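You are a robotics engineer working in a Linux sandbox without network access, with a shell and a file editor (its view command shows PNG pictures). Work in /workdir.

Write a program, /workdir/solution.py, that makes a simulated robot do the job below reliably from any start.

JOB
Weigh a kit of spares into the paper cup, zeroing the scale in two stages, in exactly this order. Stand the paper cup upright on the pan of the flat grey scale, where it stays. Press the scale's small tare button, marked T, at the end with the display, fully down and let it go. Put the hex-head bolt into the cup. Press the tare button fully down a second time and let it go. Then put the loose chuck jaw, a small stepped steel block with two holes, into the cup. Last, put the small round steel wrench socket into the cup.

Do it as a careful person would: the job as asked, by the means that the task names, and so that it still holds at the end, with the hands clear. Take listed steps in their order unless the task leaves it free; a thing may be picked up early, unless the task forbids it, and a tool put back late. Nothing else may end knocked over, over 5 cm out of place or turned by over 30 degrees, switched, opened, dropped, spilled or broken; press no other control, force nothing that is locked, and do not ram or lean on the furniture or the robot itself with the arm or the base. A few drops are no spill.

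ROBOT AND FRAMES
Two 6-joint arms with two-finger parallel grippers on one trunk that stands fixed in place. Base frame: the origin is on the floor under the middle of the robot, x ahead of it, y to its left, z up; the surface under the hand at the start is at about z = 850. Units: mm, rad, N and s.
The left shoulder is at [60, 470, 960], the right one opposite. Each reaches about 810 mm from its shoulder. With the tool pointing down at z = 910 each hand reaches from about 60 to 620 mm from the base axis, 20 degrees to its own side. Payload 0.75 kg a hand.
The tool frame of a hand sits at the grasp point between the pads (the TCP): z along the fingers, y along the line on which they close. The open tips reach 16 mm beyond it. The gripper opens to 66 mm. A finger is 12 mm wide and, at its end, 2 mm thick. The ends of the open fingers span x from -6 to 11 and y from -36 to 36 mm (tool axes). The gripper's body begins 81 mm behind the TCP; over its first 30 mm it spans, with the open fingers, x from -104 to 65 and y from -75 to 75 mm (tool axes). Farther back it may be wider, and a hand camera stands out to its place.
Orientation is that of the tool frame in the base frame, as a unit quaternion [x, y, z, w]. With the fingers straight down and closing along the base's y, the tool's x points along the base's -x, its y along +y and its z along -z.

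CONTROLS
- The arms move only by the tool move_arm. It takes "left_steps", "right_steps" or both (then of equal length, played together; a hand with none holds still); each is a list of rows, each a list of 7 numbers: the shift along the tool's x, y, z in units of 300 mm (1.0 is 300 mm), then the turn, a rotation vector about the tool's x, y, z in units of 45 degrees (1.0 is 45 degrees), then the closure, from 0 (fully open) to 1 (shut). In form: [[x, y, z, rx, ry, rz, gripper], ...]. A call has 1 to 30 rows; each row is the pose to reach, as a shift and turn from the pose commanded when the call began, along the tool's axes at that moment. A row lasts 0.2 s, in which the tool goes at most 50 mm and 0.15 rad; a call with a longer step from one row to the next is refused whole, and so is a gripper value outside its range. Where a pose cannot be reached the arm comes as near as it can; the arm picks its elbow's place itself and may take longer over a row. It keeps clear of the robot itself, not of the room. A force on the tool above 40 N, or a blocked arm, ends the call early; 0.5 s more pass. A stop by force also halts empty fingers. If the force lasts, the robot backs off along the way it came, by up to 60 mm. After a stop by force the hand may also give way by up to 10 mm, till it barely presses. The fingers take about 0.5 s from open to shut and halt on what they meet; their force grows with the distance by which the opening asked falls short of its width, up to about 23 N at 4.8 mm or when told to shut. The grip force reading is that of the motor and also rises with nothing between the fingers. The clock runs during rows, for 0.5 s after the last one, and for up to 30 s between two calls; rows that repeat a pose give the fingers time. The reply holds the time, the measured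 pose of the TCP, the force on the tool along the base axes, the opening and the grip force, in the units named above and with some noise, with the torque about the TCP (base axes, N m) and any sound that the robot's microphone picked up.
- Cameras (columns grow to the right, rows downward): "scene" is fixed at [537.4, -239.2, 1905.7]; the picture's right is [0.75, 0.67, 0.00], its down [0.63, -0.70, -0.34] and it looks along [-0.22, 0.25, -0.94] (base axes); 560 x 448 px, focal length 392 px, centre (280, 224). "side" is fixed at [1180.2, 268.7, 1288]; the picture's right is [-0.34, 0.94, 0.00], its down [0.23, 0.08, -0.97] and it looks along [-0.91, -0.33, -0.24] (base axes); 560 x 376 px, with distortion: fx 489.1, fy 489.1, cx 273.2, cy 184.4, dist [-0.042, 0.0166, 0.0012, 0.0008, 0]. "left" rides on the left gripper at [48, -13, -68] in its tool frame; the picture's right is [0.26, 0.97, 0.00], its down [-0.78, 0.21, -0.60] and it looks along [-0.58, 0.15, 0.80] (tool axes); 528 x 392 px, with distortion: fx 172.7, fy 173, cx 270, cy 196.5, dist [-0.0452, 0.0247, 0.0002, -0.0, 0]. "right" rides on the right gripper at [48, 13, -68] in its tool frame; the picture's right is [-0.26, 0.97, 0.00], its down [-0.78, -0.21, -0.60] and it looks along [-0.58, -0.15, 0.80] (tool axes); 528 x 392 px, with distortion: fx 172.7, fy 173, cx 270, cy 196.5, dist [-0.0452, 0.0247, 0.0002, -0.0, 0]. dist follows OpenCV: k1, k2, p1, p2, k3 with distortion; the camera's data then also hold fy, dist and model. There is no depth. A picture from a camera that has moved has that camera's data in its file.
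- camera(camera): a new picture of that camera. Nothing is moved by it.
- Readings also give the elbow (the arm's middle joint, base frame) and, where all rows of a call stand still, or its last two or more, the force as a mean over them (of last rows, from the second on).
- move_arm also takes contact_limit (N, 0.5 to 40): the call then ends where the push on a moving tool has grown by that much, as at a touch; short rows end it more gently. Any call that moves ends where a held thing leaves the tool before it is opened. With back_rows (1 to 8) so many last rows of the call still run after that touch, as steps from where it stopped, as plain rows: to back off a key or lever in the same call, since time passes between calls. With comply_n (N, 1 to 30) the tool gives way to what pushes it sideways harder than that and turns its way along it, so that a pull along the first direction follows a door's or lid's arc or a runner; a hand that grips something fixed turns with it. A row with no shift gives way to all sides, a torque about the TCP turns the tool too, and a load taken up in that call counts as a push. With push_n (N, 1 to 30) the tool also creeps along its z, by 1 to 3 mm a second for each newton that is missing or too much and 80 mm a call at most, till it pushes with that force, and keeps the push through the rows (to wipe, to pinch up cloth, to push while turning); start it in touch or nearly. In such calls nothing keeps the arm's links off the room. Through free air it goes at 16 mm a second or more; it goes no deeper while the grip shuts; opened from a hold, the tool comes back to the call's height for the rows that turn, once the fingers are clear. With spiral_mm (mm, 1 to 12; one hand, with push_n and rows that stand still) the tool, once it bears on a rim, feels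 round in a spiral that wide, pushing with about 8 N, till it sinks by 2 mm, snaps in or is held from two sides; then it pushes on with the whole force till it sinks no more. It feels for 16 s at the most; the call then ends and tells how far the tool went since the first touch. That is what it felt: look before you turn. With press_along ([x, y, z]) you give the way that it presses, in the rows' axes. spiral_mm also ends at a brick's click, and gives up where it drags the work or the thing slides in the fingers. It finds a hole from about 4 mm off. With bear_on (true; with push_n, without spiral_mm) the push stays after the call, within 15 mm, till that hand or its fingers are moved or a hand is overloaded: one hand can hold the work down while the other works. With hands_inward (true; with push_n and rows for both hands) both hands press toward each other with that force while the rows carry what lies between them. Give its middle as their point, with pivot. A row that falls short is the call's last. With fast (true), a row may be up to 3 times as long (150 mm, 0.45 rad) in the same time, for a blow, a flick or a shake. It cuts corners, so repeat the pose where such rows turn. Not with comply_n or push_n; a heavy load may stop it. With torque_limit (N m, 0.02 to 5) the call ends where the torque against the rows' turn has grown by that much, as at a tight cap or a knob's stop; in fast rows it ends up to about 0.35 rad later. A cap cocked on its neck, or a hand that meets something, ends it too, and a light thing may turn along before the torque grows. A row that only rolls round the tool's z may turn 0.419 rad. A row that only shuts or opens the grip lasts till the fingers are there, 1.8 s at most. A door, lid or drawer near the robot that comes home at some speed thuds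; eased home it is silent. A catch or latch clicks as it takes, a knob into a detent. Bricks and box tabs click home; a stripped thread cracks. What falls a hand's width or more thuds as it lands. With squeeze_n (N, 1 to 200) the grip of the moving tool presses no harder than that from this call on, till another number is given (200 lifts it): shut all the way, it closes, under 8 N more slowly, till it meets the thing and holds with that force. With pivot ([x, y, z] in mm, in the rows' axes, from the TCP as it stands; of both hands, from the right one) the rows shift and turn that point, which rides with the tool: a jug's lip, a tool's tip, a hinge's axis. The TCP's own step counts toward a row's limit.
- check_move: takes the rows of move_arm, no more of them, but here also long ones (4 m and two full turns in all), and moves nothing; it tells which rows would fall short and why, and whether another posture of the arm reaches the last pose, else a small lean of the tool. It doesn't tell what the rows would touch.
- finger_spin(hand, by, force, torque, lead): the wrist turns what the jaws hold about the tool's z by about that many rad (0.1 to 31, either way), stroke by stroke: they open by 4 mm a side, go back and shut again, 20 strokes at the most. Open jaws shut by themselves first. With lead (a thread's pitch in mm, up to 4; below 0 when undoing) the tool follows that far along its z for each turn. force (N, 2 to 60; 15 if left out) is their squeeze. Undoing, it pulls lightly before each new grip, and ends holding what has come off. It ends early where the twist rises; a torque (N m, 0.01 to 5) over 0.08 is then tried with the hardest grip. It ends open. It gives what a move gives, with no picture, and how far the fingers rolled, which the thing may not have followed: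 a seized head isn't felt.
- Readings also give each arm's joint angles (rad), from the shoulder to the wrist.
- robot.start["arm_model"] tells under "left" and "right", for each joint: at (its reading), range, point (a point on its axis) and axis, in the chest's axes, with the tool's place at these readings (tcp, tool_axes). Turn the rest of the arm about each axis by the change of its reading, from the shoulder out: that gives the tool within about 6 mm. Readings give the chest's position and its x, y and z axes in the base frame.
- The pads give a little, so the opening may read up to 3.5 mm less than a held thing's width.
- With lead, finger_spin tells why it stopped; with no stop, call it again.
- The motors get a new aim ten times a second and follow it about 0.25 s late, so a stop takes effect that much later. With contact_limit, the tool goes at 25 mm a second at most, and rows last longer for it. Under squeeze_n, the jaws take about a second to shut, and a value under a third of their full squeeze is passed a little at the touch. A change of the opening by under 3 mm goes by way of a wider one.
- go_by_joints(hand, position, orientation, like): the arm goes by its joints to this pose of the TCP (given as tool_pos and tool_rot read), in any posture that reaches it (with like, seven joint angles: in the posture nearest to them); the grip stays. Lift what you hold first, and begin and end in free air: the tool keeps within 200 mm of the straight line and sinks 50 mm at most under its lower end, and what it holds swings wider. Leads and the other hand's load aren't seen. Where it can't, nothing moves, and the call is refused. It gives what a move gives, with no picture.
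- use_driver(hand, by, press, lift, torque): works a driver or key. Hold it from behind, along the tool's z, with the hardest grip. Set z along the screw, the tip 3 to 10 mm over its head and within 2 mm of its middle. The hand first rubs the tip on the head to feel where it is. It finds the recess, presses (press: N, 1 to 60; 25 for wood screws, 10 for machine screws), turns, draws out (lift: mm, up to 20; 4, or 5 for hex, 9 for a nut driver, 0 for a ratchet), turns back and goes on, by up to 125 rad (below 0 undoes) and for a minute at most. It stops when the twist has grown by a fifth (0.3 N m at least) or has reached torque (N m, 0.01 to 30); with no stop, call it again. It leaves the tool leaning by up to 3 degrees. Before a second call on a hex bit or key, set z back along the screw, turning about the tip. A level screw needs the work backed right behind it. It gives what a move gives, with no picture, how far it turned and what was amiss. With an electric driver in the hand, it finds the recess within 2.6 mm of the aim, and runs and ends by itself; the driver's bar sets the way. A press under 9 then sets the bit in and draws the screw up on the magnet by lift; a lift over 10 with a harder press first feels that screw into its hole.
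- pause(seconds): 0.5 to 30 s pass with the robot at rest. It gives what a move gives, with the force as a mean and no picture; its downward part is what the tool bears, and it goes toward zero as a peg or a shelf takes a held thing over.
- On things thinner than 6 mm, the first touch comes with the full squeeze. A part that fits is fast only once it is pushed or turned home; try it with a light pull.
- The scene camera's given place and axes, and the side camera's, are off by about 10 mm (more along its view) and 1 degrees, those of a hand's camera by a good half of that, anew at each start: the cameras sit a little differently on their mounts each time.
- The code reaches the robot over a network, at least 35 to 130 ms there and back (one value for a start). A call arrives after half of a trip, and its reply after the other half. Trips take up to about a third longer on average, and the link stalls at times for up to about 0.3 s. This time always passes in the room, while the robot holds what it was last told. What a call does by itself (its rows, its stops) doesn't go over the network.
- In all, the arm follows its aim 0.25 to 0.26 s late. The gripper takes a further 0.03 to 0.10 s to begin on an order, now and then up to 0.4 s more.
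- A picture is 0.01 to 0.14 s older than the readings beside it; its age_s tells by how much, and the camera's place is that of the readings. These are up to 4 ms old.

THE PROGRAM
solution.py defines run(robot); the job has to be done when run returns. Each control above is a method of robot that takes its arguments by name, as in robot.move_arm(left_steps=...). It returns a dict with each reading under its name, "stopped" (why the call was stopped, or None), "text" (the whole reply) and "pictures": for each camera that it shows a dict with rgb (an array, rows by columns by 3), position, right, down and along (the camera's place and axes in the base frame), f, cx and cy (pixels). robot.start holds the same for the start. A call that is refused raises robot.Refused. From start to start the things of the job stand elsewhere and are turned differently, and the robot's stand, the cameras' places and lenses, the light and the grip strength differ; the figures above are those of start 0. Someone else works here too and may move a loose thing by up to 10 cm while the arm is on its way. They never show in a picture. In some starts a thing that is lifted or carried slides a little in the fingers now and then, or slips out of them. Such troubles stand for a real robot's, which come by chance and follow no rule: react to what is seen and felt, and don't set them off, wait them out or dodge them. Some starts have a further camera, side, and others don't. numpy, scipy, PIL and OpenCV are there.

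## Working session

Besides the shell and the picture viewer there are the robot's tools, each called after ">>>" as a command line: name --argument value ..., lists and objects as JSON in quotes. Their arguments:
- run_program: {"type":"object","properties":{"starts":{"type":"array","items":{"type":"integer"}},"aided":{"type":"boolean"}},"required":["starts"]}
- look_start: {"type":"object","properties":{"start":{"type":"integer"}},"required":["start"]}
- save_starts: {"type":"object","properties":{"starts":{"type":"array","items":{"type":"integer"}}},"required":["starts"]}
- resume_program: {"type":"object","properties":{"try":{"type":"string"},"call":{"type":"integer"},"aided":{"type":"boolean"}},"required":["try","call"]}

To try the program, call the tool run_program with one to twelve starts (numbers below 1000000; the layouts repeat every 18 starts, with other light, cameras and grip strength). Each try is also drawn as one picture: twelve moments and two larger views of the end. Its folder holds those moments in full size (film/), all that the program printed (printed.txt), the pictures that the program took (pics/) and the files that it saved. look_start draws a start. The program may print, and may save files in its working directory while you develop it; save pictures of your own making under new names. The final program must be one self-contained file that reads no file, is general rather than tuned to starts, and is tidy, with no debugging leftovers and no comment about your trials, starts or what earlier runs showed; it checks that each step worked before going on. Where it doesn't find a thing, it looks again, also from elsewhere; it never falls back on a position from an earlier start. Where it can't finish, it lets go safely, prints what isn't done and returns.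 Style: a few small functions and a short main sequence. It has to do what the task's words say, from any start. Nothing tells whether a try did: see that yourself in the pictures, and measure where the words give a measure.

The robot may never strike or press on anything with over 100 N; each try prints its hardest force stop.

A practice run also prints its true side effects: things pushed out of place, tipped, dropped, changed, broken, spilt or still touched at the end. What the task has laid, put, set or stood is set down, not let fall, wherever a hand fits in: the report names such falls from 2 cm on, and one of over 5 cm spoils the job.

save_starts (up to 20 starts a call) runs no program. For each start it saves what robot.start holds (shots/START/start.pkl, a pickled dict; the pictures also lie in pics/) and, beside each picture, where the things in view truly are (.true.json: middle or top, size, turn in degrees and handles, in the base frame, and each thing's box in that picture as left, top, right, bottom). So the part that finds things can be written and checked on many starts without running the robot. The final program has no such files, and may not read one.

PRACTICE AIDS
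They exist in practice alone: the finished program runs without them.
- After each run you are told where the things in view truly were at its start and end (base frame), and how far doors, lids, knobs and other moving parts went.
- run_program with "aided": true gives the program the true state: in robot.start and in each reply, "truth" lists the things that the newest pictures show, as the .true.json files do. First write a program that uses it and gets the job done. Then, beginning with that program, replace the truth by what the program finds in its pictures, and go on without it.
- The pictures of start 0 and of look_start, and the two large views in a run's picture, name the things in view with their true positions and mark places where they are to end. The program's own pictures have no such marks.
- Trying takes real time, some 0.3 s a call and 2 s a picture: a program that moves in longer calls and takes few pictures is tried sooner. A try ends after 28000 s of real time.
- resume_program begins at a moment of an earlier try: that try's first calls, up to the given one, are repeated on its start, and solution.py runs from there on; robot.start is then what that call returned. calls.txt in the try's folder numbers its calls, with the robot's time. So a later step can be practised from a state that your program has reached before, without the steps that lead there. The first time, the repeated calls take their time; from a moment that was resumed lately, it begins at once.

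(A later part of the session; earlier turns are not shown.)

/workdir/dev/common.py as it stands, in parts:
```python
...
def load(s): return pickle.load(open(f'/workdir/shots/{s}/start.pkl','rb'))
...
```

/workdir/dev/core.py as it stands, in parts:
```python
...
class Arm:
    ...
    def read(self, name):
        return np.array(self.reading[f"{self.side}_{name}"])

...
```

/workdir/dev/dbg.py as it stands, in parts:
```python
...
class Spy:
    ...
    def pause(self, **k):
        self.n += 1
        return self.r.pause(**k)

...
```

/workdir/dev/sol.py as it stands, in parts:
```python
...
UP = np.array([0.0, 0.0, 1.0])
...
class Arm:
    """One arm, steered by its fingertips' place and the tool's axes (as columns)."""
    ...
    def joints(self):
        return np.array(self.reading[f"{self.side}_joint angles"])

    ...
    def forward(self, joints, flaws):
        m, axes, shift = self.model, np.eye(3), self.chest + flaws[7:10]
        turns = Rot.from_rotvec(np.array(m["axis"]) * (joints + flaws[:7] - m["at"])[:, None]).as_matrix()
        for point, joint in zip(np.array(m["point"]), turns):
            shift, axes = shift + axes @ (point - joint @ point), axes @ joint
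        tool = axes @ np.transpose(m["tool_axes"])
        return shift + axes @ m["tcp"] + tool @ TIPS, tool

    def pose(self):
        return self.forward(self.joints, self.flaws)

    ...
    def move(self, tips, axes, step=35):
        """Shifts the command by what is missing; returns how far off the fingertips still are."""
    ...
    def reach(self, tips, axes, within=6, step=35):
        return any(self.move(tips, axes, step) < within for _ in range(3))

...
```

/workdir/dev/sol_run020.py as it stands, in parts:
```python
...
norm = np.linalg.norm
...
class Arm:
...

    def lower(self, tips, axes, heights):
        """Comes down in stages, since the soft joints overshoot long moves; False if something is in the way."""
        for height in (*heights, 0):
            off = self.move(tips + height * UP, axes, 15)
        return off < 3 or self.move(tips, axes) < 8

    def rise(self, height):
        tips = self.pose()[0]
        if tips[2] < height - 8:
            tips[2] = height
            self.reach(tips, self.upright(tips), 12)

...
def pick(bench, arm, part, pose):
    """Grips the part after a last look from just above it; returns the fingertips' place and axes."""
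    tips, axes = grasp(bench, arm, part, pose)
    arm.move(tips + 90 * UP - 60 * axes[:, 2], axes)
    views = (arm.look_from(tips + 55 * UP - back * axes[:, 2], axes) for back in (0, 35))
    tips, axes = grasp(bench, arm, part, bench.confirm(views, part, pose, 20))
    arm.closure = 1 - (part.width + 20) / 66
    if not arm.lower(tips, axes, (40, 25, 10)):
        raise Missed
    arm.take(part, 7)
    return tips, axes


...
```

```bash
cd /workdir && cat > dev/lowstat.py <<'EOF'
import sys,re,glob
import numpy as np
rows=[]
for pat in sys.argv[1:]:
  for d in sorted(glob.glob(f'/workdir/runs/{pat}*')):
    try: L=open(d+'/notes.txt').read().split('\n')
    except FileNotFoundError: continue
    for i,l in enumerate(L):
        if l.startswith('    plan lean'):
            seq=[];j=i+1
            while j<len(L) and (L[j].startswith('    r to') or L[j].startswith('    l to') or L[j].startswith('  !!')):
                m=re.match(r'    (.) to \[(.*?)\] err \[(.*?)\] \[(.*?)\] F \[(.*?)\] gap (\S+)',L[j])
                if m: seq.append((np.array(m[2].split(),float),np.array(m[3].split(),float),np.array(m[5].split(),float),float(m[6])))
                j+=1
            if len(seq)>=4 and seq[0][3]<60 and seq[0][0][2]<925 and abs(seq[0][0][2]-seq[3][0][2]-40)<2:
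                nxt=L[j].strip()[:22]
                rows.append((d.split('/')[-1],seq,nxt))
print(len(rows))
fin=np.array([s[-1][1] for _,s,_ in rows]); n=np.array([len(s) for _,s,_ in rows])
print('extra move share',(n>4).mean(),'final z pct',np.percentile(fin[:,2],[1,5,25,50,75,95,99]).round(1),'xy',np.percentile(np.hypot(fin[:,0],fin[:,1]),[50,95,99]).round(1))
for d,s,nxt in rows:
    if np.linalg.norm(s[-1][1])>4.5 or 'MISS' in nxt:
        print(d,s[-1][0].astype(int),'z:',[float(e[1][2]) for e in s],'last',s[-1][1],'Fz',[int(e[2][2]) for e in s],nxt)
EOF
python3 dev/lowstat.py 013 014 015 016 017 018 019 021 | cut -c1-200
```

```text
91
extra move share 0.18681318681318682 final z pct [-3.4 -2.4 -0.4  0.1  0.9  1.8  5.1] xy [0.9 2.  2.3]
014_start39 [ 554 -192  854] z: [-3.4, -2.1, 2.6, 5.6, 5.0] last [-0.1 -0.5  5. ] Fz [4, 2, 3, 3, 0] MISSED in pick #128
014_start44 [ 279 -304  860] z: [-0.5, -0.4, 0.8, -0.3] last [-0.5 -0.3 -0.3] Fz [8, 8, 7, 10] MISSED in pick #292
017_start48 [552 -43 860] z: [-17.9, -5.7, 4.3, 8.7, 6.4] last [-0.6 -0.   6.4] Fz [0, -2, -1, 2, -1] grip 0 -> 12.6 #262
019_start39 [ 334 -137  862] z: [-11.1, 0.4, 11.6, 4.7, -4.5] last [-1.7 -1.4 -4.5] Fz [-2, -2, 4, 7, 2] grip 0 -> 20.2 #177
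```

```bash
cd /workdir && cat > /tmp/p.py <<'EOF'
import pickle,sys,numpy as np
sys.path.insert(0,'/workdir/dev')
import sol
np.set_printoptions(suppress=True,precision=4,linewidth=160)
D=pickle.load(open('/workdir/runs/021_start111/log.pkl','rb'))
class R: start=D['start']
a=sol.Arm(R,'right')
v=[e for e in D['log'] if e['cam']=='right'][-1]
a.flaws=v['flaws']; print(repr(a.flaws), v['off'], a.lens)
for j in ([0.501, 0.806, 0.0, 0.922, 0.065, 1.311, -1.344],[0.501, 0.812, 0.0, 0.909, 0.068, 1.323, -1.344]):
    print(a.forward(np.array(j),a.flaws)[0]-v['off'])
EOF
python3 /tmp/p.py; grep -n -B7 -A3 "MISSED in pick #128" runs/014_start39/notes.txt | cut -c1-140
```

```text
array([ -0.0158,   0.0209,   0.    ,   0.0008,  -0.0298,   0.011 ,   0.0666, -12.255 ,   1.0034,  11.9459,   0.0039,  -0.0063,   0.0028]) [-1.5328 -6.2029  0.    ] [ 42.4741  15.1998 -95.8496]
[ 552.3014 -194.7776  862.479 ]
[ 552.2129 -194.0876  862.9208]
106-  see 30 bolt h20 HIT 0.64 [-2.2 -6.1  0. ] 2
107-    plan lean 4 side -3
108-    r to [ 554. -192.  894.] err [-1.2  1.1 -3.4] [-0.4  0.5  0.6] F [19. 11.  4.] gap 29.9 t 215.9 #123
109-    r to [ 554. -192.  879.] err [ 0.3 -0.4 -2.1] [ 0.   0.1 -0. ] F [21. 12.  2.] gap 29.9 t 216.7 #124
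110-    r to [ 554. -192.  864.] err [-0.2 -0.8  2.6] [ 0.1 -0.1 -0.1] F [19. 11.  3.] gap 29.9 t 217.4 #125
111-    r to [ 554. -192.  854.] err [ 0.5 -0.5  5.6] [ 0.4 -0.5 -0.2] F [14.  8.  3.] gap 29.9 t 218.2 #126
112-    r to [ 554. -192.  854.] err [-0.1 -0.5  5. ] [ 0.3 -0.4  0.2] F [-14.  -8.  -0.] gap 29.9 t 219.0 #127
113:MISSED in pick #128
114-    r to [ 552. -196.  943.] err [ -0.3   2.3 -15.7] [-0.7  1.4  0.1] F [-9. -5. -8.] gap 0.0 t 221.7 #129
115-    r to [ 552. -196.  943.] err [ 0.4 -0.6 -2. ] [-0.2  0.4 -0.3] F [28. 17.  4.] gap 0.0 t 222.8 #130
116-    r to [ 527. -207. 1038.] err [ 0.7 -0.2 -2.4] [ 0.2 -0.  -0. ] F [  1.   0. -10.] gap 66.0 t 225.6 #131
```

```bash
cd /workdir && cat > dev/probe_lower.py <<'EOF'


np.set_printoptions(suppress=True, precision=1, linewidth=160)
import pickle


def run(robot):
    D = pickle.load(open('/workdir/runs/021_start111/log.pkl', 'rb'))
    class R: start = D['start']
    arm = Arm(R, "right")
    arm.robot = robot
    arm.flaws = [e for e in D['log'] if e['cam'] == 'right'][-1]['flaws']
    arm.reading = robot.pause(seconds=0.5)
    tips, axes = np.array([550.5, -200.4, 854.0]), arm.pose()[1]
    arm.closure = 1 - 30 / 66
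    for rep in range(2):
        for h in (40, 25, 10, 0, 0, 0, 0, 0):
            arm.move(tips + h * UP, axes, 15)
            print(h, arm.pose()[0] - tips - h * UP, np.array(arm.reading["right_wrist_force"]), np.degrees(arm.joints[[1, 3, 5]]), arm.reading["stopped"])
        if rep == 0:
            arm.move(tips + 150 * UP, axes)
            arm.reach(tips + 55 * UP, axes, 10, 25)
EOF
cat dev/sol.py dev/probe_lower.py > solution.py
```

```text
(no output)
```

>>> resume_program --try "020_start111" --call 144

```text
start 111: the program ran to its end; ended at 296 s after 20 calls; force stops 0; side effects: none; picture: runs/024_start111/film.png
truly, at the start (base frame, mm): paper cup middle [341.0, 337.0, 906.0], turned 176.0 degrees; parts scale pan top [372.0, 32.0, 868.0], turned -180.0 degrees; parts scale tare button middle [317.0, 136.0, 869.0], slid to -0.0 (shut 0.0, open 2.0); bolt middle [557.0, -189.0, 859.0], turned -80.0 degrees; spare chuck jaw middle [337.0, -134.0, 868.0], turned -108.0 degrees; socket middle [443.0, -227.0, 864.0], turned 78.0 degrees; parts scale middle [372.0, 50.0, 859.0], turned -180.0 degrees
truly, at the end (base frame, mm): paper cup middle [358.0, 8.0, 924.0], turned 151.0 degrees; parts scale pan top [372.0, 32.0, 868.0], turned -180.0 degrees; parts scale tare button middle [317.0, 136.0, 869.0], slid to -0.0 (shut 0.0, open 2.0); bolt middle [557.0, -189.0, 859.0], turned -80.0 degrees; spare chuck jaw middle [337.0, -134.0, 868.0], turned -108.0 degrees; socket middle [443.0, -227.0, 864.0], turned 78.0 degrees; machined pump housing middle [669.0, -221.0, 894.0], turned -84.0 degrees; machined pump housing middle [649.0, -400.0, 894.0], turned -114.0 degrees; parts scale middle [372.0, 50.0, 859.0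], turned -180.0 degrees; hex key middle [522.0, -500.0, 852.0], turned -78.0 degrees; right table drawer middle [432.0, -460.0, 726.0], slid to 0.0 (shut 0.0, open 320.0); raw casting middle [537.0, 477.0, 898.0], turned -87.0 degrees; plug gauge middle [692.0, -550.0, 912.0], turned -90.0 degrees; parts tray middle [609.0, 225.0, 867.0], turned -90.0 degrees; left table drawer middle [432.0, 190.0, 726.0], slid to 0.0 (shut 0.0, open 320.0); red-marked casting middle [536.0, 614.0, 898.0], turned -92.0 degrees
truly, parts that move: parts scale tare button slides from 0 (shut) to 2 (open) mm: -0 at the start, -0 to 2 on the way, -0 at the end; left table drawer slides from 0 (shut) to 320 (open) mm: 0 at the start, 0 to 0 on the way, 0 at the end; right table drawer slides from 0 (shut) to 320 (open) mm: 0 at the start, 0 to 0 on the way, 0 at the end
40 [-3.1  1.2 -8.1] [29.7 17.5  1.5] [47.2 46.3 83.1] None
25 [-0.7  1.1 -0. ] [21.3 11.3 -0.7] [46.9 48.2 80.5] None
10 [1.  1.9 7.7] [20.7 12.1  2.3] [46.9 49.6 78.3] None
0 [ 0.  -0.5  3.8] [17.  10.   2.3] [46.9 52.3 75.6] None
0 [ 0.6 -0.9  7.9] [-23.6 -12.2  -3.8] [46.9 51.5 76.5] None
0 [ 1.  -1.4  3.7] [-24.2 -14.5  -0.9] [47.5 51.2 76.5] None
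0 [ 0.6 -0.7  1.5] [-12.9  -7.2   1.8] [47.8 51.1 76.5] None
0 [-0.2  0.  -0.8] [-18.  -10.5   0.7] [48.  51.1 76.5] None
40 [1.5 0.9 4.6] [29.9 17.6  2.4] [46.6 45.1 83.6] None
25 [0.  0.1 2.1] [29.2 15.4  0.4] [46.3 49.  79.8] None
10 [ 2.5 -1.1 14.7] [-1.7 -1.7  0.6] [46.2 49.7 78.6] None
0 [2.  1.8 8. ] [-10.4  -4.5  -0.2] [46.9 51.5 75.8] None
0 [-1.7 -0.2 -2.3] [-22.4 -13.2  -1.5] [48.  51.4 76.5] None
0 [-0.3 -0.  -1. ] [-1.5  0.3  2.4] [48.2 50.8 76.8] None
0 [ 0.1  0.7 -1.9] [12.5  7.2  3.9] [48.2 51.  76.4] None
0 [ 0.4  0.2 -1.9] [1.6 1.4 1.8] [48.2 51.  76.4] None
```

```bash
cd /workdir && cp dev/sol.py solution.py
```

```text
(no output)
```

```bash
cd /workdir && python3 - <<'EOF'
p='dev/sol.py'; s=open(p).read()
old=s[s.index("    def lower(self, tips, axes, heights):"):s.index("    def rise(self, height):")]
new='''    def lower(self, tips, axes, heights, corrections=1):
        """Comes down in stages, since the soft joints stick and overshoot; False if something is in the way."""
        for height in (*heights, 0):
            off = self.move(tips + height * UP, axes, 15)
        for made in range(corrections):
            if off < 3 or made and (off > 13 or self.reading["stopped"]):
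                break
            off = self.move(tips, axes)
        return off < 8

'''
s=s.replace(old,new)
assert s.count("if not arm.lower(tips, axes, (40, 25, 10)):")==1
s=s.replace("if not arm.lower(tips, axes, (40, 25, 10)):","if not arm.lower(tips, axes, (40, 25, 10), corrections=4):")
open(p,'w').write(s)
EOF
diff dev/sol_run020.py dev/sol.py; python3 -m pyflakes dev/sol.py 2>/dev/null; cat dev/sol.py dev/dbg.py > solution.py
```

```text
374,375c374,375
<     def lower(self, tips, axes, heights):
<         """Comes down in stages, since the soft joints overshoot long moves; False if something is in the way."""
---
>     def lower(self, tips, axes, heights, corrections=1):
>         """Comes down in stages, since the soft joints stick and overshoot; False if something is in the way."""
378c378,382
<         return off < 3 or self.move(tips, axes) < 8
---
>         for made in range(corrections):
>             if off < 3 or made and (off > 13 or self.reading["stopped"]):
>                 break
>             off = self.move(tips, axes)
>         return off < 8
707c711
<     if not arm.lower(tips, axes, (40, 25, 10)):
---
>     if not arm.lower(tips, axes, (40, 25, 10), corrections=4):
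```

>>> run_program --starts '[111,39,48,57,75,93]' --aided true

```text
start 111: the program ran to its end; ended at 422 s after 251 calls; force stops 0; side effects: none; picture: runs/025_start111/film.png
truly, at the start (base frame, mm): paper cup middle [341.0, 337.0, 906.0], turned 176.0 degrees; parts scale pan top [372.0, 32.0, 868.0], turned -180.0 degrees; parts scale tare button middle [317.0, 136.0, 869.0], slid to -0.0 (shut 0.0, open 2.0); bolt middle [557.0, -189.0, 859.0], turned -80.0 degrees; spare chuck jaw middle [337.0, -134.0, 868.0], turned -108.0 degrees; socket middle [443.0, -227.0, 864.0], turned 78.0 degrees; parts scale middle [372.0, 50.0, 859.0], turned -180.0 degrees
truly, at the end (base frame, mm): paper cup middle [359.0, 8.0, 924.0], turned 146.0 degrees; parts scale pan top [372.0, 32.0, 868.0], turned -180.0 degrees; parts scale tare button middle [317.0, 136.0, 869.0], slid to -0.0 (shut 0.0, open 2.0); bolt middle [357.0, 8.0, 890.0], turned -126.0 degrees; spare chuck jaw middle [355.0, 4.0, 913.0], turned -127.0 degrees; socket middle [352.0, -8.0, 929.0], turned 176.0 degrees; raw casting middle [537.0, 477.0, 898.0], turned -87.0 degrees; hex key middle [522.0, -500.0, 852.0], turned -78.0 degrees; red-marked casting middle [536.0, 614.0, 898.0], turned -92.0 degrees; pin gauge middle [537.0, -626.0, 893.0], turned -90.0 degrees
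truly, parts that move: parts scale tare button slides from 0 (shut) to 2 (open) mm: -0 at the start, -0 to 2 on the way, -0 at the end; left table drawer slides from 0 (shut) to 320 (open) mm: 0 at the start, 0 to 0 on the way, 0 at the end; right table drawer slides from 0 (shut) to 320 (open) mm: 0 at the start, 0 to 0 on the way, 0 at the end

start 39: the program ran to its end; ended at 368 s after 225 calls; force stops 0; side effects: none; picture: runs/025_start39/film.png
truly, at the start (base frame, mm): paper cup middle [341.0, 337.0, 906.0], turned 176.0 degrees; parts scale pan top [372.0, 32.0, 868.0], turned -180.0 degrees; parts scale tare button middle [317.0, 136.0, 869.0], slid to -0.0 (shut 0.0, open 2.0); bolt middle [557.0, -189.0, 859.0], turned -80.0 degrees; spare chuck jaw middle [337.0, -134.0, 868.0], turned -108.0 degrees; socket middle [443.0, -227.0, 864.0], turned 78.0 degrees; parts scale middle [372.0, 50.0, 859.0], turned -180.0 degrees
truly, at the end (base frame, mm): paper cup middle [350.0, 8.0, 924.0], turned 148.0 degrees; parts scale pan top [372.0, 32.0, 868.0], turned 180.0 degrees; parts scale tare button middle [317.0, 136.0, 869.0], slid to -0.0 (shut 0.0, open 2.0); bolt middle [350.0, 7.0, 891.0], turned -123.0 degrees; spare chuck jaw middle [347.0, 4.0, 914.0], turned -121.0 degrees; socket middle [343.0, -8.0, 930.0], turned 147.0 degrees; raw casting middle [537.0, 477.0, 898.0], turned -87.0 degrees; hex key middle [522.0, -500.0, 852.0], turned -78.0 degrees; pin gauge middle [537.0, -626.0, 893.0], turned -90.0 degrees; red-marked casting middle [536.0, 614.0, 898.0], turned -92.0 degrees
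truly, parts that move: parts scale tare button slides from 0 (shut) to 2 (open) mm: -0 at the start, -0 to 2 on the way, -0 at the end; left table drawer slides from 0 (shut) to 320 (open) mm: 0 at the start, 0 to 0 on the way, 0 at the end; right table drawer slides from 0 (shut) to 320 (open) mm: 0 at the start, 0 to 0 on the way, 0 at the end

start 48: the program ran to its end; ended at 381 s after 226 calls; force stops 0; side effects: none; picture: runs/025_start48/film.png
truly, at the start (base frame, mm): paper cup middle [338.0, 368.0, 906.0], turned 91.0 degrees; parts scale pan top [362.0, 32.0, 868.0], turned -180.0 degrees; parts scale tare button middle [307.0, 136.0, 869.0], slid to -0.0 (shut 0.0, open 2.0); bolt middle [511.0, -113.0, 859.0], turned -146.0 degrees; spare chuck jaw middle [301.0, -148.0, 868.0], turned 116.0 degrees; socket middle [323.0, -236.0, 864.0], turned -48.0 degrees; parts scale middle [362.0, 50.0, 859.0], turned -180.0 degrees; hex key middle [512.0, -500.0, 852.0], turned -78.0 degrees; pin gauge middle [527.0, -626.0, 893.0], turned -90.0 degrees; pin gauge middle [527.0, -658.0, 893.0], turned -90.0 degrees; pin gauge middle [527.0, -690.0, 893.0], turned -90.0 degrees; parts tray middle [599.0, 225.0, 867.0], turned -90.0 degrees; pin gauge block middle [527.0, -690.0, 865.0], turned -90.0 degrees; machined pump housing middle [639.0, -400.0, 894.0], turned -114.0 degrees; raw casting middle [527.0, 477.0, 898.0], turned -87.0 degrees; left table drawer middle [432.0, 190.0, 726.0], slid to 0.0 (shut 0.0, open 320.0)
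truly, at the end (base frame, mm): paper cup middle [352.0, 10.0, 924.0], turned 71.0 degrees; parts scale pan top [362.0, 32.0, 868.0], turned 180.0 degrees; parts scale tare button middle [307.0, 136.0, 869.0], slid to -0.0 (shut 0.0, open 2.0); bolt middle [351.0, 10.0, 889.0], turned -124.0 degrees; spare chuck jaw middle [351.0, 8.0, 912.0], turned 58.0 degrees; socket middle [347.0, 4.0, 932.0], turned -29.0 degrees; raw casting middle [527.0, 477.0, 898.0], turned -87.0 degrees; hex key middle [512.0, -500.0, 852.0], turned -78.0 degrees; red-marked casting middle [526.0, 614.0, 898.0], turned -92.0 degrees; pin gauge middle [527.0, -626.0, 893.0], turned -90.0 degrees; pin gauge middle [527.0, -658.0, 893.0], turned -90.0 degrees
truly, parts that move: parts scale tare button slides from 0 (shut) to 2 (open) mm: -0 at the start, -0 to 2 on the way, -0 at the end; left table drawer slides from 0 (shut) to 320 (open) mm: 0 at the start, 0 to 0 on the way, 0 at the end; right table drawer slides from 0 (shut) to 320 (open) mm: 0 at the start, 0 to 0 on the way, 0 at the end

start 57: the program ran to its end; ended at 504 s after 319 calls; force stops 0; side effects: none; picture: runs/025_start57/film.png
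truly, at the start (base frame, mm): paper cup middle [341.0, 337.0, 906.0], turned 176.0 degrees; parts scale pan top [372.0, 32.0, 868.0], turned -180.0 degrees; parts scale tare button middle [317.0, 136.0, 869.0], slid to -0.0 (shut 0.0, open 2.0); bolt middle [557.0, -189.0, 859.0], turned -80.0 degrees; spare chuck jaw middle [337.0, -134.0, 868.0], turned -108.0 degrees; socket middle [443.0, -227.0, 864.0], turned 78.0 degrees; parts scale middle [372.0, 50.0, 859.0], turned -180.0 degrees
truly, at the end (base frame, mm): paper cup middle [357.0, 11.0, 924.0], turned 148.0 degrees; parts scale pan top [372.0, 32.0, 868.0], turned -180.0 degrees; parts scale tare button middle [317.0, 136.0, 869.0], slid to -0.0 (shut 0.0, open 2.0); bolt middle [358.0, 10.0, 889.0], turned -119.0 degrees; spare chuck jaw middle [357.0, 6.0, 912.0], turned -123.0 degrees; socket middle [353.0, -7.0, 928.0], turned -178.0 degrees; raw casting middle [537.0, 477.0, 898.0], turned -87.0 degrees; hex key middle [522.0, -500.0, 852.0], turned -78.0 degrees; red-marked casting middle [536.0, 614.0, 898.0], turned -92.0 degrees; pin gauge middle [537.0, -626.0, 893.0], turned -90.0 degrees
truly, parts that move: parts scale tare button slides from 0 (shut) to 2 (open) mm: -0 at the start, -0 to 2 on the way, -0 at the end; left table drawer slides from 0 (shut) to 320 (open) mm: 0 at the start, 0 to 0 on the way, 0 at the end; right table drawer slides from 0 (shut) to 320 (open) mm: 0 at the start, 0 to 0 on the way, 0 at the end

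start 75: the program ran to its end; ended at 400 s after 232 calls; force stops 0; side effects: none; picture: runs/025_start75/film.png
truly, at the start (base frame, mm): paper cup middle [341.0, 337.0, 906.0], turned 176.0 degrees; parts scale pan top [372.0, 32.0, 868.0], turned -180.0 degrees; parts scale tare button middle [317.0, 136.0, 869.0], slid to -0.0 (shut 0.0, open 2.0); bolt middle [557.0, -189.0, 859.0], turned -80.0 degrees; spare chuck jaw middle [337.0, -134.0, 868.0], turned -108.0 degrees; socket middle [443.0, -227.0, 864.0], turned 78.0 degrees; parts scale middle [372.0, 50.0, 859.0], turned -180.0 degrees; parts tray middle [609.0, 225.0, 867.0], turned -90.0 degrees; left table drawer middle [432.0, 190.0, 726.0], slid to 0.0 (shut 0.0, open 320.0); raw casting middle [537.0, 477.0, 898.0], turned -87.0 degrees
truly, at the end (base frame, mm): paper cup middle [358.0, 6.0, 924.0], turned 147.0 degrees; parts scale pan top [372.0, 32.0, 868.0], turned 180.0 degrees; parts scale tare button middle [317.0, 136.0, 869.0], slid to -0.0 (shut 0.0, open 2.0); bolt middle [358.0, 6.0, 891.0], turned -123.0 degrees; spare chuck jaw middle [355.0, 3.0, 914.0], turned -122.0 degrees; socket middle [351.0, -9.0, 931.0], turned 171.0 degrees; raw casting middle [537.0, 477.0, 898.0], turned -87.0 degrees; hex key middle [522.0, -500.0, 852.0], turned -78.0 degrees; red-marked casting middle [536.0, 614.0, 898.0], turned -92.0 degrees; pin gauge middle [537.0, -626.0, 893.0], turned -90.0 degrees
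truly, parts that move: parts scale tare button slides from 0 (shut) to 2 (open) mm: -0 at the start, -0 to 2 on the way, -0 at the end; left table drawer slides from 0 (shut) to 320 (open) mm: 0 at the start, 0 to 0 on the way, 0 at the end; right table drawer slides from 0 (shut) to 320 (open) mm: 0 at the start, 0 to 0 on the way, 0 at the end

start 93: the program ran to its end; ended at 381 s after 226 calls; force stops 0; side effects: none; picture: runs/025_start93/film.png
truly, at the start (base frame, mm): paper cup middle [341.0, 337.0, 906.0], turned 176.0 degrees; parts scale pan top [372.0, 32.0, 868.0], turned -180.0 degrees; parts scale tare button middle [317.0, 136.0, 869.0], slid to -0.0 (shut 0.0, open 2.0); bolt middle [557.0, -189.0, 859.0], turned -80.0 degrees; spare chuck jaw middle [337.0, -134.0, 868.0], turned -108.0 degrees; socket middle [443.0, -227.0, 864.0], turned 78.0 degrees; parts scale middle [372.0, 50.0, 859.0], turned -180.0 degrees; hex key middle [522.0, -500.0, 852.0], turned -78.0 degrees; pin gauge middle [537.0, -626.0, 893.0], turned -90.0 degrees; pin gauge middle [537.0, -658.0, 893.0], turned -90.0 degrees; pin gauge middle [537.0, -690.0, 893.0], turned -90.0 degrees; pin gauge block middle [537.0, -690.0, 865.0], turned -90.0 degrees; machined pump housing middle [649.0, -400.0, 894.0], turned -114.0 degrees
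truly, at the end (base frame, mm): paper cup middle [355.0, 9.0, 924.0], turned 148.0 degrees; parts scale pan top [372.0, 32.0, 868.0], turned -180.0 degrees; parts scale tare button middle [317.0, 136.0, 869.0], slid to -0.0 (shut 0.0, open 2.0); bolt middle [354.0, 9.0, 890.0], turned -124.0 degrees; spare chuck jaw middle [351.0, 7.0, 913.0], turned -125.0 degrees; socket middle [344.0, -6.0, 931.0], turned 146.0 degrees; raw casting middle [537.0, 477.0, 898.0], turned -87.0 degrees; hex key middle [522.0, -500.0, 852.0], turned -78.0 degrees; red-marked casting middle [536.0, 614.0, 898.0], turned -92.0 degrees
truly, parts that move: parts scale tare button slides from 0 (shut) to 2 (open) mm: -0 at the start, -0 to 2 on the way, -0 at the end; left table drawer slides from 0 (shut) to 320 (open) mm: 0 at the start, 0 to 0 on the way, 0 at the end; right table drawer slides from 0 (shut) to 320 (open) mm: 0 at the start, 0 to 0 on the way, 0 at the end
```

```bash
cd /workdir && cp dev/sol.py solution.py; W=700 python3 dev/s.py 025; python3 dev/lowstat.py 025 | cut -c1-200
```

```text
025_start111 S:.55 SURVEY 0 23:.75 24:.65 g2.1 <cup 359,9,924 t0> 25:.70 STAN| panel0.91[-1 -3 4] g0.0 click PRES| 27:.44 28:.40 29:.45 30:none(F.14[356. -6.]) 31:none(F.26[276. -121.]) 32:none(F.23[312. -58.]) 33:none(F.18[302. 474.]) 34:none(F.25[263. 412.]) 35:none(F.13[26. 549.]) 36:.63 g8.4 <olt 357,8,1021 t9> 37:.45 g0.0 !reach#165 <olt 357,9,892 t5> 38:.49 PUT_| panel0.92[-1 -2 5] g0.0 click PRES| 40:.67 41:.58 g20.4 <jaw 360,13,1030 t3> 42:.41 g0.0 !reach#216 !reach#217 !reach#218 <jaw 355,4,913 t11> 43:.49 PUT_| 44:.82 45:.62 g24.3 <ket 362,11,1038 t15> 46:.45 g0.0 !reach#247 <ket 352,-8,929 t101> 47:.48 PUT_| real 668 cpu 137 

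025_start39 S:.49 SURVEY 0 23:.65 24:.62 g2.0 <cup 354,11,924 t0> 25:.62 STAN| panel0.76[-2 -3 4] g0.0 click PRES| 27:.55 !reach#115 28:.62 g8.4 <olt 353,7,1027 t10> 29:.64 g0.0 !reach#141 !reach#142 !reach#143 <olt 351,10,892 t2> 30:.47 PUT_| panel0.78[-2 -3 4] g0.0 click PRES| 32:.62 33:.57 g20.2 <jaw 354,12,1037 t3> 34:.24 g0.0 !reach#191 <cup 350,8,924 t0> <jaw 348,4,915 t10> 35:.46 PUT_| 36:.79 37:.67 g22.0 <ket 351,13,1036 t13> 38:.49 g0.0 !reach#221 <ket 343,-8,930 t88> 39:.50 PUT_| real 625 cpu 123 

025_start48 S:.55 SURVEY 0 23:.66 24:.61 g2.5 <cup 354,12,924 t0> 25:.69 STAN| panel0.88[1 -3 4] g0.0 click PRES| 27:.60 28:.59 g8.5 <olt 348,5,1029 t8> 29:.61 g0.0 !reach#137 <cup 352,10,924 t0> <olt 351,10,890 t6> 30:.49 PUT_| panel0.81[0 -3 5] g0.0 click PRES| 32:.39 33:.36 34:.46 35:.39 g20.2 <jaw 353,11,1035 t14> 36:.53 g0.0 !reach#191 !reach#192 !reach#193 <jaw 351,8,912 t10> 37:.47 PUT_| 38:.82 39:.70 g23.6 <ket 352,12,1038 t14> 40:.56 g0.0 !reach#222 <ket 347,4,932 t10> 41:.45 PUT_| real 666 cpu 137 

025_start57 S:.54 SURVEY 0 23:.73 24:.73 g2.0 <cup 358,13,924 t0> 25:.71 STAN| panel0.86[-2 -4 5] g0.0 click PRES| 27:.43 28:.41 29:.47 30:none(F.08[254. -373.]) 31:none(F.19[271. -342.]) 32:none(F.14[223. -384.]) 33:none(F.19[463. 424.]) 34:none(F.13[47. 202.]) 35:none(F.16[481. 419.]) !reach#140 <olt 476,-250,859 t0> 36:none 37:none MISSED in pick #147 !reach#148 !reach#149 !reach#150 38:.79 39:.59 g8.4 MISSED in carry_part #164 ! #165 stopped in row 1 (right hand): the held thing left the tool; the commanded pose is now the measured on#165 <olt 485,-252,858 t60> <ket 438,-224,864 t0> 40:.59 41:.57 g8.5 <olt 357,8,1035 t61> 42:.59 g0.0 !reach#197 !reach#198 !reach#199 <olt 358,10,891 t60> 43:.48 PUT_| 

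025_start75 S:.54 SURVEY 0 23:.68 24:.69 g2.0 !reach#91 <cup 359,12,924 t0> 25:.65 STAN| panel0.93[-2 -2 5] g0.0 click PRES| 27:.43 28:.46 29:.50 30:.60 g8.2 <olt 356,12,1025 t12> 31:.55 g0.0 !reach#146 <cup 361,9,924 t0> <olt 361,8,893 t7> 32:.46 PUT_| panel0.87[-2 -2 4] g0.0 click PRES| 34:.68 35:.60 g20.5 <jaw 363,8,1031 t4> 36:.50 g0.0 !reach#196 !reach#197 !reach#198 <cup 358,7,924 t0> <olt 358,6,892 t3> <jaw 355,3,915 t10> 37:.45 PUT_| 38:.79 39:.49 g21.8 <ket 361,9,1036 t10> 40:.55 g0.0 !reach#228 <ket 351,-9,931 t100> 41:.47 PUT_| real 676 cpu 137 

025_start93 S:.51 SURVEY 0 23:.71 24:.69 g1.8 !reach#91 <cup 356,12,924 t0> 25:.68 STAN| panel0.90[-2 -4 4] g0.0 click PRES| 27:.44 28:.48 29:.58 g8.4 <olt 354,8,1034 t11> 30:.66 g0.0 !reach#144 !reach#145 <olt 355,10,891 t2> 31:.51 PUT_| panel0.92[-2 -4 4] g0.0 click PRES| 33:.65 34:.61 g20.2 <jaw 359,10,1028 t3> 35:.59 g0.0 !reach#192 <jaw 351,8,913 t10> 36:.47 PUT_| 37:.80 38:.56 g21.7 <ket 354,12,1035 t14> 39:.65 g0.0 !reach#222 <ket 344,-6,931 t98> 40:.50 PUT_| real 630 cpu 131 

19
extra move share 0.2631578947368421 final z pct [-1.4 -1.2 -0.4  0.   0.4  1.7  1.9] xy [0.9 2.2 2.7]
```

```bash
cd /workdir && cmp solution.py dev/sol.py && W=2000 python3 dev/s.py 025_start57 | cut -c690-
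```

```text
0,891 t60> 43:.48 PUT_| panel0.92[-1 -3 4] g0.0 click PRES| SURVEY 0 57:.64 58:.61 g20.3 <jaw 359,14,1028 t3> 59:.49 g0.0 !reach#284 <jaw 357,7,912 t11> 60:.47 PUT_| 61:.82 62:.63 g21.8 <ket 359,11,1032 t14> 63:.47 g0.0 !reach#315 <ket 353,-7,928 t101> 64:.50 PUT_| real 775 cpu 148 
```

>>> run_program --starts '[112,113,114,115,116,117,118,119,120]'

```text
start 112: the program ran to its end; ended at 402 s after 230 calls; force stops 0; side effects: none; picture: runs/026_start112/film.png
truly, at the start (base frame, mm): paper cup middle [421.0, 221.0, 906.0], turned 52.0 degrees; parts scale pan top [420.0, -18.0, 868.0], turned 180.0 degrees; parts scale tare button middle [365.0, 86.0, 869.0], slid to -0.0 (shut 0.0, open 2.0); bolt middle [466.0, -330.0, 859.0], turned 133.0 degrees; spare chuck jaw middle [301.0, -96.0, 868.0], turned -108.0 degrees; socket middle [485.0, -244.0, 864.0], turned -53.0 degrees; parts scale middle [420.0, 0.0, 859.0], turned 180.0 degrees
truly, at the end (base frame, mm): paper cup middle [399.0, -35.0, 924.0], turned 38.0 degrees; parts scale pan top [420.0, -18.0, 868.0], turned 180.0 degrees; parts scale tare button middle [365.0, 86.0, 869.0], slid to -0.0 (shut 0.0, open 2.0); bolt middle [398.0, -35.0, 892.0], turned -131.0 degrees; spare chuck jaw middle [405.0, -45.0, 910.0], turned -157.0 degrees; socket middle [402.0, -21.0, 915.0], turned -30.0 degrees; raw casting middle [585.0, 427.0, 898.0], turned -87.0 degrees; red-marked casting middle [584.0, 564.0, 898.0], turned -92.0 degrees
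truly, parts that move: parts scale tare button slides from 0 (shut) to 2 (open) mm: -0 at the start, -0 to 2 on the way, -0 at the end; left table drawer slides from 0 (shut) to 320 (open) mm: 0 at the start, 0 to 0 on the way, 0 at the end; right table drawer slides from 0 (shut) to 320 (open) mm: 0 at the start, 0 to 0 on the way, 0 at the end

start 113: the program ran to its end; ended at 373 s after 222 calls; force stops 0; side effects: none; picture: runs/026_start113/film.png
truly, at the start (base frame, mm): paper cup middle [293.0, 205.0, 906.0], turned 104.0 degrees; parts scale pan top [350.0, -18.0, 868.0], turned 180.0 degrees; parts scale tare button middle [295.0, 86.0, 869.0], slid to -0.0 (shut 0.0, open 2.0); bolt middle [428.0, -326.0, 859.0], turned -51.0 degrees; spare chuck jaw middle [269.0, -197.0, 868.0], turned 136.0 degrees; socket middle [411.0, -180.0, 864.0], turned 1.0 degrees; parts scale middle [350.0, 0.0, 859.0], turned 180.0 degrees; parts tray middle [587.0, 175.0, 867.0], turned -90.0 degrees; machined pump housing middle [647.0, -271.0, 894.0], turned -84.0 degrees; left table drawer middle [382.0, 140.0, 726.0], slid to 0.0 (shut 0.0, open 320.0)
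truly, at the end (base frame, mm): paper cup middle [351.0, -17.0, 924.0], turned 97.0 degrees; parts scale pan top [350.0, -18.0, 868.0], turned -180.0 degrees; parts scale tare button middle [295.0, 86.0, 869.0], slid to -0.0 (shut 0.0, open 2.0); bolt middle [352.0, -17.0, 891.0], turned 57.0 degrees; spare chuck jaw middle [353.0, -12.0, 914.0], turned 55.0 degrees; socket middle [353.0, -1.0, 933.0], turned 16.0 degrees; raw casting middle [515.0, 427.0, 898.0], turned -87.0 degrees; hex key middle [500.0, -550.0, 852.0], turned -78.0 degrees
truly, parts that move: parts scale tare button slides from 0 (shut) to 2 (open) mm: -0 at the start, -0 to 2 on the way, -0 at the end; left table drawer slides from 0 (shut) to 320 (open) mm: 0 at the start, 0 to 0 on the way, 0 at the end; right table drawer slides from 0 (shut) to 320 (open) mm: 0 at the start, 0 to 0 on the way, 0 at the end

start 114: the program ran to its end; ended at 373 s after 219 calls; force stops 0; side effects: none; picture: runs/026_start114/film.png
truly, at the start (base frame, mm): paper cup middle [474.0, 126.0, 906.0], turned -66.0 degrees; parts scale pan top [450.0, -133.0, 868.0], turned 180.0 degrees; parts scale tare button middle [395.0, -29.0, 869.0], slid to -0.0 (shut 0.0, open 2.0); bolt middle [447.0, -453.0, 859.0], turned -95.0 degrees; spare chuck jaw middle [360.0, -379.0, 868.0], turned 180.0 degrees; socket middle [301.0, -381.0, 864.0], turned 57.0 degrees; parts scale middle [450.0, -115.0, 859.0], turned 180.0 degrees; red-marked casting middle [614.0, 449.0, 898.0], turned -92.0 degrees; raw casting middle [615.0, 312.0, 898.0], turned -87.0 degrees
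truly, at the end (base frame, mm): paper cup middle [428.0, -110.0, 924.0], turned -83.0 degrees; parts scale pan top [450.0, -133.0, 868.0], turned -180.0 degrees; parts scale tare button middle [395.0, -29.0, 869.0], slid to -0.0 (shut 0.0, open 2.0); bolt middle [428.0, -110.0, 892.0], turned -136.0 degrees; spare chuck jaw middle [424.0, -110.0, 913.0], turned -133.0 degrees; socket middle [425.0, -111.0, 935.0], turned 81.0 degrees; red-marked casting middle [614.0, 449.0, 898.0], turned -92.0 degrees
truly, parts that move: parts scale tare button slides from 0 (shut) to 2 (open) mm: -0 at the start, -0 to 2 on the way, -0 at the end; left table drawer slides from 0 (shut) to 320 (open) mm: 0 at the start, 0 to 0 on the way, 0 at the end; right table drawer slides from 0 (shut) to 320 (open) mm: 0 at the start, 0 to 0 on the way, 0 at the end

start 115: the program ran to its end; ended at 397 s after 239 calls; force stops 0; side effects: none; picture: runs/026_start115/film.png
truly, at the start (base frame, mm): paper cup middle [307.0, 165.0, 906.0], turned -100.0 degrees; parts scale pan top [400.0, -49.0, 868.0], turned 180.0 degrees; parts scale tare button middle [345.0, 55.0, 869.0], slid to -0.0 (shut 0.0, open 2.0); bolt middle [361.0, -219.0, 859.0], turned 53.0 degrees; spare chuck jaw middle [362.0, -294.0, 868.0], turned -132.0 degrees; socket middle [248.0, -356.0, 864.0], turned -80.0 degrees; parts scale middle [400.0, -31.0, 859.0], turned 180.0 degrees; red-marked casting middle [564.0, 533.0, 898.0], turned -92.0 degrees; raw casting middle [565.0, 396.0, 898.0], turned -87.0 degrees
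truly, at the end (base frame, mm): paper cup middle [404.0, -51.0, 924.0], turned -94.0 degrees; parts scale pan top [400.0, -49.0, 868.0], turned 180.0 degrees; parts scale tare button middle [345.0, 55.0, 869.0], slid to -0.0 (shut 0.0, open 2.0); bolt middle [403.0, -50.0, 891.0], turned 52.0 degrees; spare chuck jaw middle [415.0, -56.0, 912.0], turned -124.0 degrees; socket middle [391.0, -43.0, 908.0], turned -106.0 degrees; raw casting middle [565.0, 396.0, 898.0], turned -87.0 degrees; red-marked casting middle [564.0, 533.0, 898.0], turned -92.0 degrees
truly, parts that move: parts scale tare button slides from 0 (shut) to 2 (open) mm: -0 at the start, -0 to 2 on the way, -0 at the end; left table drawer slides from 0 (shut) to 320 (open) mm: 0 at the start, 0 to 0 on the way, 0 at the end; right table drawer slides from 0 (shut) to 320 (open) mm: 0 at the start, 0 to 0 on the way, 0 at the end

start 116: the program ran to its end; ended at 383 s after 216 calls; force stops 0; side effects: none; picture: runs/026_start116/film.png
truly, at the start (base frame, mm): paper cup middle [381.0, 287.0, 906.0], turned -126.0 degrees; parts scale pan top [400.0, -41.0, 868.0], turned 180.0 degrees; parts scale tare button middle [345.0, 63.0, 869.0], slid to -0.0 (shut 0.0, open 2.0); bolt middle [533.0, -172.0, 859.0], turned -27.0 degrees; spare chuck jaw middle [267.0, -128.0, 868.0], turned -22.0 degrees; socket middle [330.0, -253.0, 864.0], turned -131.0 degrees; parts scale middle [400.0, -23.0, 859.0], turned 180.0 degrees; left table drawer middle [382.0, 90.0, 726.0], slid to 0.0 (shut 0.0, open 320.0)
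truly, at the end (base frame, mm): paper cup middle [402.0, -40.0, 924.0], turned -142.0 degrees; parts scale pan top [400.0, -41.0, 868.0], turned 180.0 degrees; parts scale tare button middle [345.0, 63.0, 869.0], slid to -0.0 (shut 0.0, open 2.0); bolt middle [401.0, -40.0, 890.0], turned 57.0 degrees; spare chuck jaw middle [391.0, -35.0, 911.0], turned 52.0 degrees; socket middle [413.0, -51.0, 908.0], turned -134.0 degrees; raw casting middle [565.0, 404.0, 898.0], turned -87.0 degrees; red-marked casting middle [564.0, 541.0, 898.0], turned -92.0 degrees; hex key middle [550.0, -573.0, 852.0], turned -78.0 degrees
truly, parts that move: parts scale tare button slides from 0 (shut) to 2 (open) mm: -0 at the start, -0 to 2 on the way, -0 at the end; left table drawer slides from 0 (shut) to 320 (open) mm: 0 at the start, 0 to 0 on the way, 0 at the end; right table drawer slides from 0 (shut) to 320 (open) mm: 0 at the start, 0 to 0 on the way, 0 at the end; left machine door slides from 0 (shut) to 555 (open) mm: 555 at the start, 555 to 555 on the way, 555 at the end

start 117: the program ran to its end; ended at 374 s after 223 calls; force stops 0; side effects: none; picture: runs/026_start117/film.png
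truly, at the start (base frame, mm): paper cup middle [334.0, 239.0, 906.0], turned 38.0 degrees; parts scale pan top [365.0, 32.0, 868.0], turned -180.0 degrees; parts scale tare button middle [310.0, 136.0, 869.0], slid to -0.0 (shut 0.0, open 2.0); bolt middle [495.0, -166.0, 859.0], turned -16.0 degrees; spare chuck jaw middle [298.0, -222.0, 868.0], turned 61.0 degrees; socket middle [367.0, -93.0, 864.0], turned -97.0 degrees; parts scale middle [365.0, 50.0, 859.0], turned -180.0 degrees; left table drawer middle [382.0, 190.0, 726.0], slid to 0.0 (shut 0.0, open 320.0)
truly, at the end (base frame, mm): paper cup middle [359.0, 9.0, 924.0], turned 31.0 degrees; parts scale pan top [365.0, 32.0, 868.0], turned -180.0 degrees; parts scale tare button middle [310.0, 136.0, 869.0], slid to -0.0 (shut 0.0, open 2.0); bolt middle [360.0, 9.0, 890.0], turned 58.0 degrees; spare chuck jaw middle [356.0, 2.0, 912.0], turned 54.0 degrees; socket middle [352.0, 0.0, 934.0], turned -12.0 degrees; raw casting middle [530.0, 477.0, 898.0], turned -87.0 degrees; hex key middle [515.0, -500.0, 852.0], turned -78.0 degrees; red-marked casting middle [529.0, 614.0, 898.0], turned -92.0 degrees
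truly, parts that move: parts scale tare button slides from 0 (shut) to 2 (open) mm: -0 at the start, -0 to 2 on the way, -0 at the end; left table drawer slides from 0 (shut) to 320 (open) mm: 0 at the start, 0 to 0 on the way, 0 at the end; right table drawer slides from 0 (shut) to 320 (open) mm: 0 at the start, 0 to 0 on the way, 0 at the end

start 118: the program ran to its end; ended at 448 s after 298 calls; force stops 0; side effects: none; picture: runs/026_start118/film.png
truly, at the start (base frame, mm): paper cup middle [441.0, 248.0, 906.0], turned -170.0 degrees; parts scale pan top [450.0, -84.0, 868.0], turned 180.0 degrees; parts scale tare button middle [395.0, 20.0, 869.0], slid to -0.0 (shut 0.0, open 2.0); bolt middle [480.0, -396.0, 859.0], turned 80.0 degrees; spare chuck jaw middle [336.0, -251.0, 868.0], turned -129.0 degrees; socket middle [473.0, -311.0, 864.0], turned -49.0 degrees; parts scale middle [450.0, -66.0, 859.0], turned 180.0 degrees
truly, at the end (base frame, mm): paper cup middle [428.0, -70.0, 924.0], turned 170.0 degrees; parts scale pan top [450.0, -84.0, 868.0], turned 180.0 degrees; parts scale tare button middle [395.0, 20.0, 869.0], slid to -0.0 (shut 0.0, open 2.0); bolt middle [428.0, -69.0, 889.0], turned 49.0 degrees; spare chuck jaw middle [423.0, -71.0, 912.0], turned -127.0 degrees; socket middle [422.0, -82.0, 932.0], turned -30.0 degrees; red-marked casting middle [614.0, 498.0, 898.0], turned -92.0 degrees; raw casting middle [615.0, 361.0, 898.0], turned -87.0 degrees
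truly, parts that move: parts scale tare button slides from 0 (shut) to 2 (open) mm: -0 at the start, -0 to 2 on the way, -0 at the end; left table drawer slides from 0 (shut) to 320 (open) mm: 0 at the start, 0 to 0 on the way, 0 at the end; right table drawer slides from 0 (shut) to 320 (open) mm: 0 at the start, 0 to 0 on the way, 0 at the end

start 119: the program ran to its end; ended at 459 s after 279 calls; force stops 0; side effects: none; picture: runs/026_start119/film.png
truly, at the start (base frame, mm): paper cup middle [419.0, 337.0, 906.0], turned 52.0 degrees; parts scale pan top [414.0, 32.0, 868.0], turned -180.0 degrees; parts scale tare button middle [359.0, 136.0, 869.0], slid to -0.0 (shut 0.0, open 2.0); bolt middle [502.0, -127.0, 859.0], turned 165.0 degrees; spare chuck jaw middle [380.0, -156.0, 868.0], turned 68.0 degrees; socket middle [293.0, -75.0, 864.0], turned 173.0 degrees; parts scale middle [414.0, 50.0, 859.0], turned -180.0 degrees; hex key middle [564.0, -500.0, 852.0], turned -78.0 degrees; pin gauge middle [579.0, -626.0, 893.0], turned -90.0 degrees; pin gauge middle [579.0, -658.0, 893.0], turned -90.0 degrees; pin gauge middle [579.0, -690.0, 893.0], turned -90.0 degrees
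truly, at the end (base frame, mm): paper cup middle [381.0, 2.0, 924.0], turned 17.0 degrees; parts scale pan top [414.0, 32.0, 868.0], turned -180.0 degrees; parts scale tare button middle [359.0, 136.0, 869.0], slid to -0.0 (shut 0.0, open 2.0); bolt middle [381.0, 1.0, 891.0], turned -125.0 degrees; spare chuck jaw middle [372.0, 0.0, 913.0], turned 56.0 degrees; socket middle [365.0, -2.0, 932.0], turned 56.0 degrees; raw casting middle [579.0, 477.0, 898.0], turned -87.0 degrees; hex key middle [564.0, -500.0, 852.0], turned -78.0 degrees
truly, parts that move: parts scale tare button slides from 0 (shut) to 2 (open) mm: -0 at the start, -0 to 2 on the way, -0 at the end; left table drawer slides from 0 (shut) to 320 (open) mm: 0 at the start, 0 to 0 on the way, 0 at the end; right table drawer slides from 0 (shut) to 320 (open) mm: 0 at the start, 0 to 0 on the way, 0 at the end

start 120: the program ran to its end; ended at 347 s after 215 calls; force stops 0; side effects: none; picture: runs/026_start120/film.png
truly, at the start (base frame, mm): paper cup middle [338.0, 368.0, 906.0], turned 91.0 degrees; parts scale pan top [362.0, 32.0, 868.0], turned -180.0 degrees; parts scale tare button middle [307.0, 136.0, 869.0], slid to -0.0 (shut 0.0, open 2.0); bolt middle [511.0, -113.0, 859.0], turned -146.0 degrees; spare chuck jaw middle [301.0, -148.0, 868.0], turned 116.0 degrees; socket middle [323.0, -236.0, 864.0], turned -48.0 degrees; parts scale middle [362.0, 50.0, 859.0], turned -180.0 degrees; hex key middle [512.0, -500.0, 852.0], turned -78.0 degrees; pin gauge middle [527.0, -626.0, 893.0], turned -90.0 degrees; pin gauge middle [527.0, -658.0, 893.0], turned -90.0 degrees; pin gauge middle [527.0, -690.0, 893.0], turned -90.0 degrees; parts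 tray middle [599.0, 225.0, 867.0], turned -90.0 degrees; pin gauge middle [527.0, -722.0, 893.0], turned -90.0 degrees; pin gauge block middle [527.0, -690.0, 865.0], turned -90.0 degrees; machined pump housing middle [639.0, -400.0, 894.0], turned -114.0 degrees; left table drawer middle [432.0, 190.0, 726.0], slid to 0.0 (shut 0.0, open 320.0)
truly, at the end (base frame, mm): paper cup middle [355.0, 11.0, 924.0], turned 72.0 degrees; parts scale pan top [362.0, 32.0, 868.0], turned -180.0 degrees; parts scale tare button middle [307.0, 136.0, 869.0], slid to -0.0 (shut 0.0, open 2.0); bolt middle [354.0, 11.0, 889.0], turned -122.0 degrees; spare chuck jaw middle [362.0, 2.0, 910.0], turned 54.0 degrees; socket middle [343.0, 24.0, 889.0], turned -14.0 degrees; raw casting middle [527.0, 477.0, 898.0], turned -87.0 degrees; hex key middle [512.0, -500.0, 852.0], turned -78.0 degrees; red-marked casting middle [526.0, 614.0, 898.0], turned -92.0 degrees; pin gauge middle [527.0, -626.0, 893.0], turned -90.0 degrees; pin gauge middle [527.0, -658.0, 893.0], turned -90.0 degrees
truly, parts that move: parts scale tare button slides from 0 (shut) to 2 (open) mm: -0 at the start, -0 to 2 on the way, -0 at the end; left table drawer slides from 0 (shut) to 320 (open) mm: 0 at the start, 0 to 0 on the way, 0 at the end; right table drawer slides from 0 (shut) to 320 (open) mm: 0 at the start, 0 to 0 on the way, 0 at the end
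```

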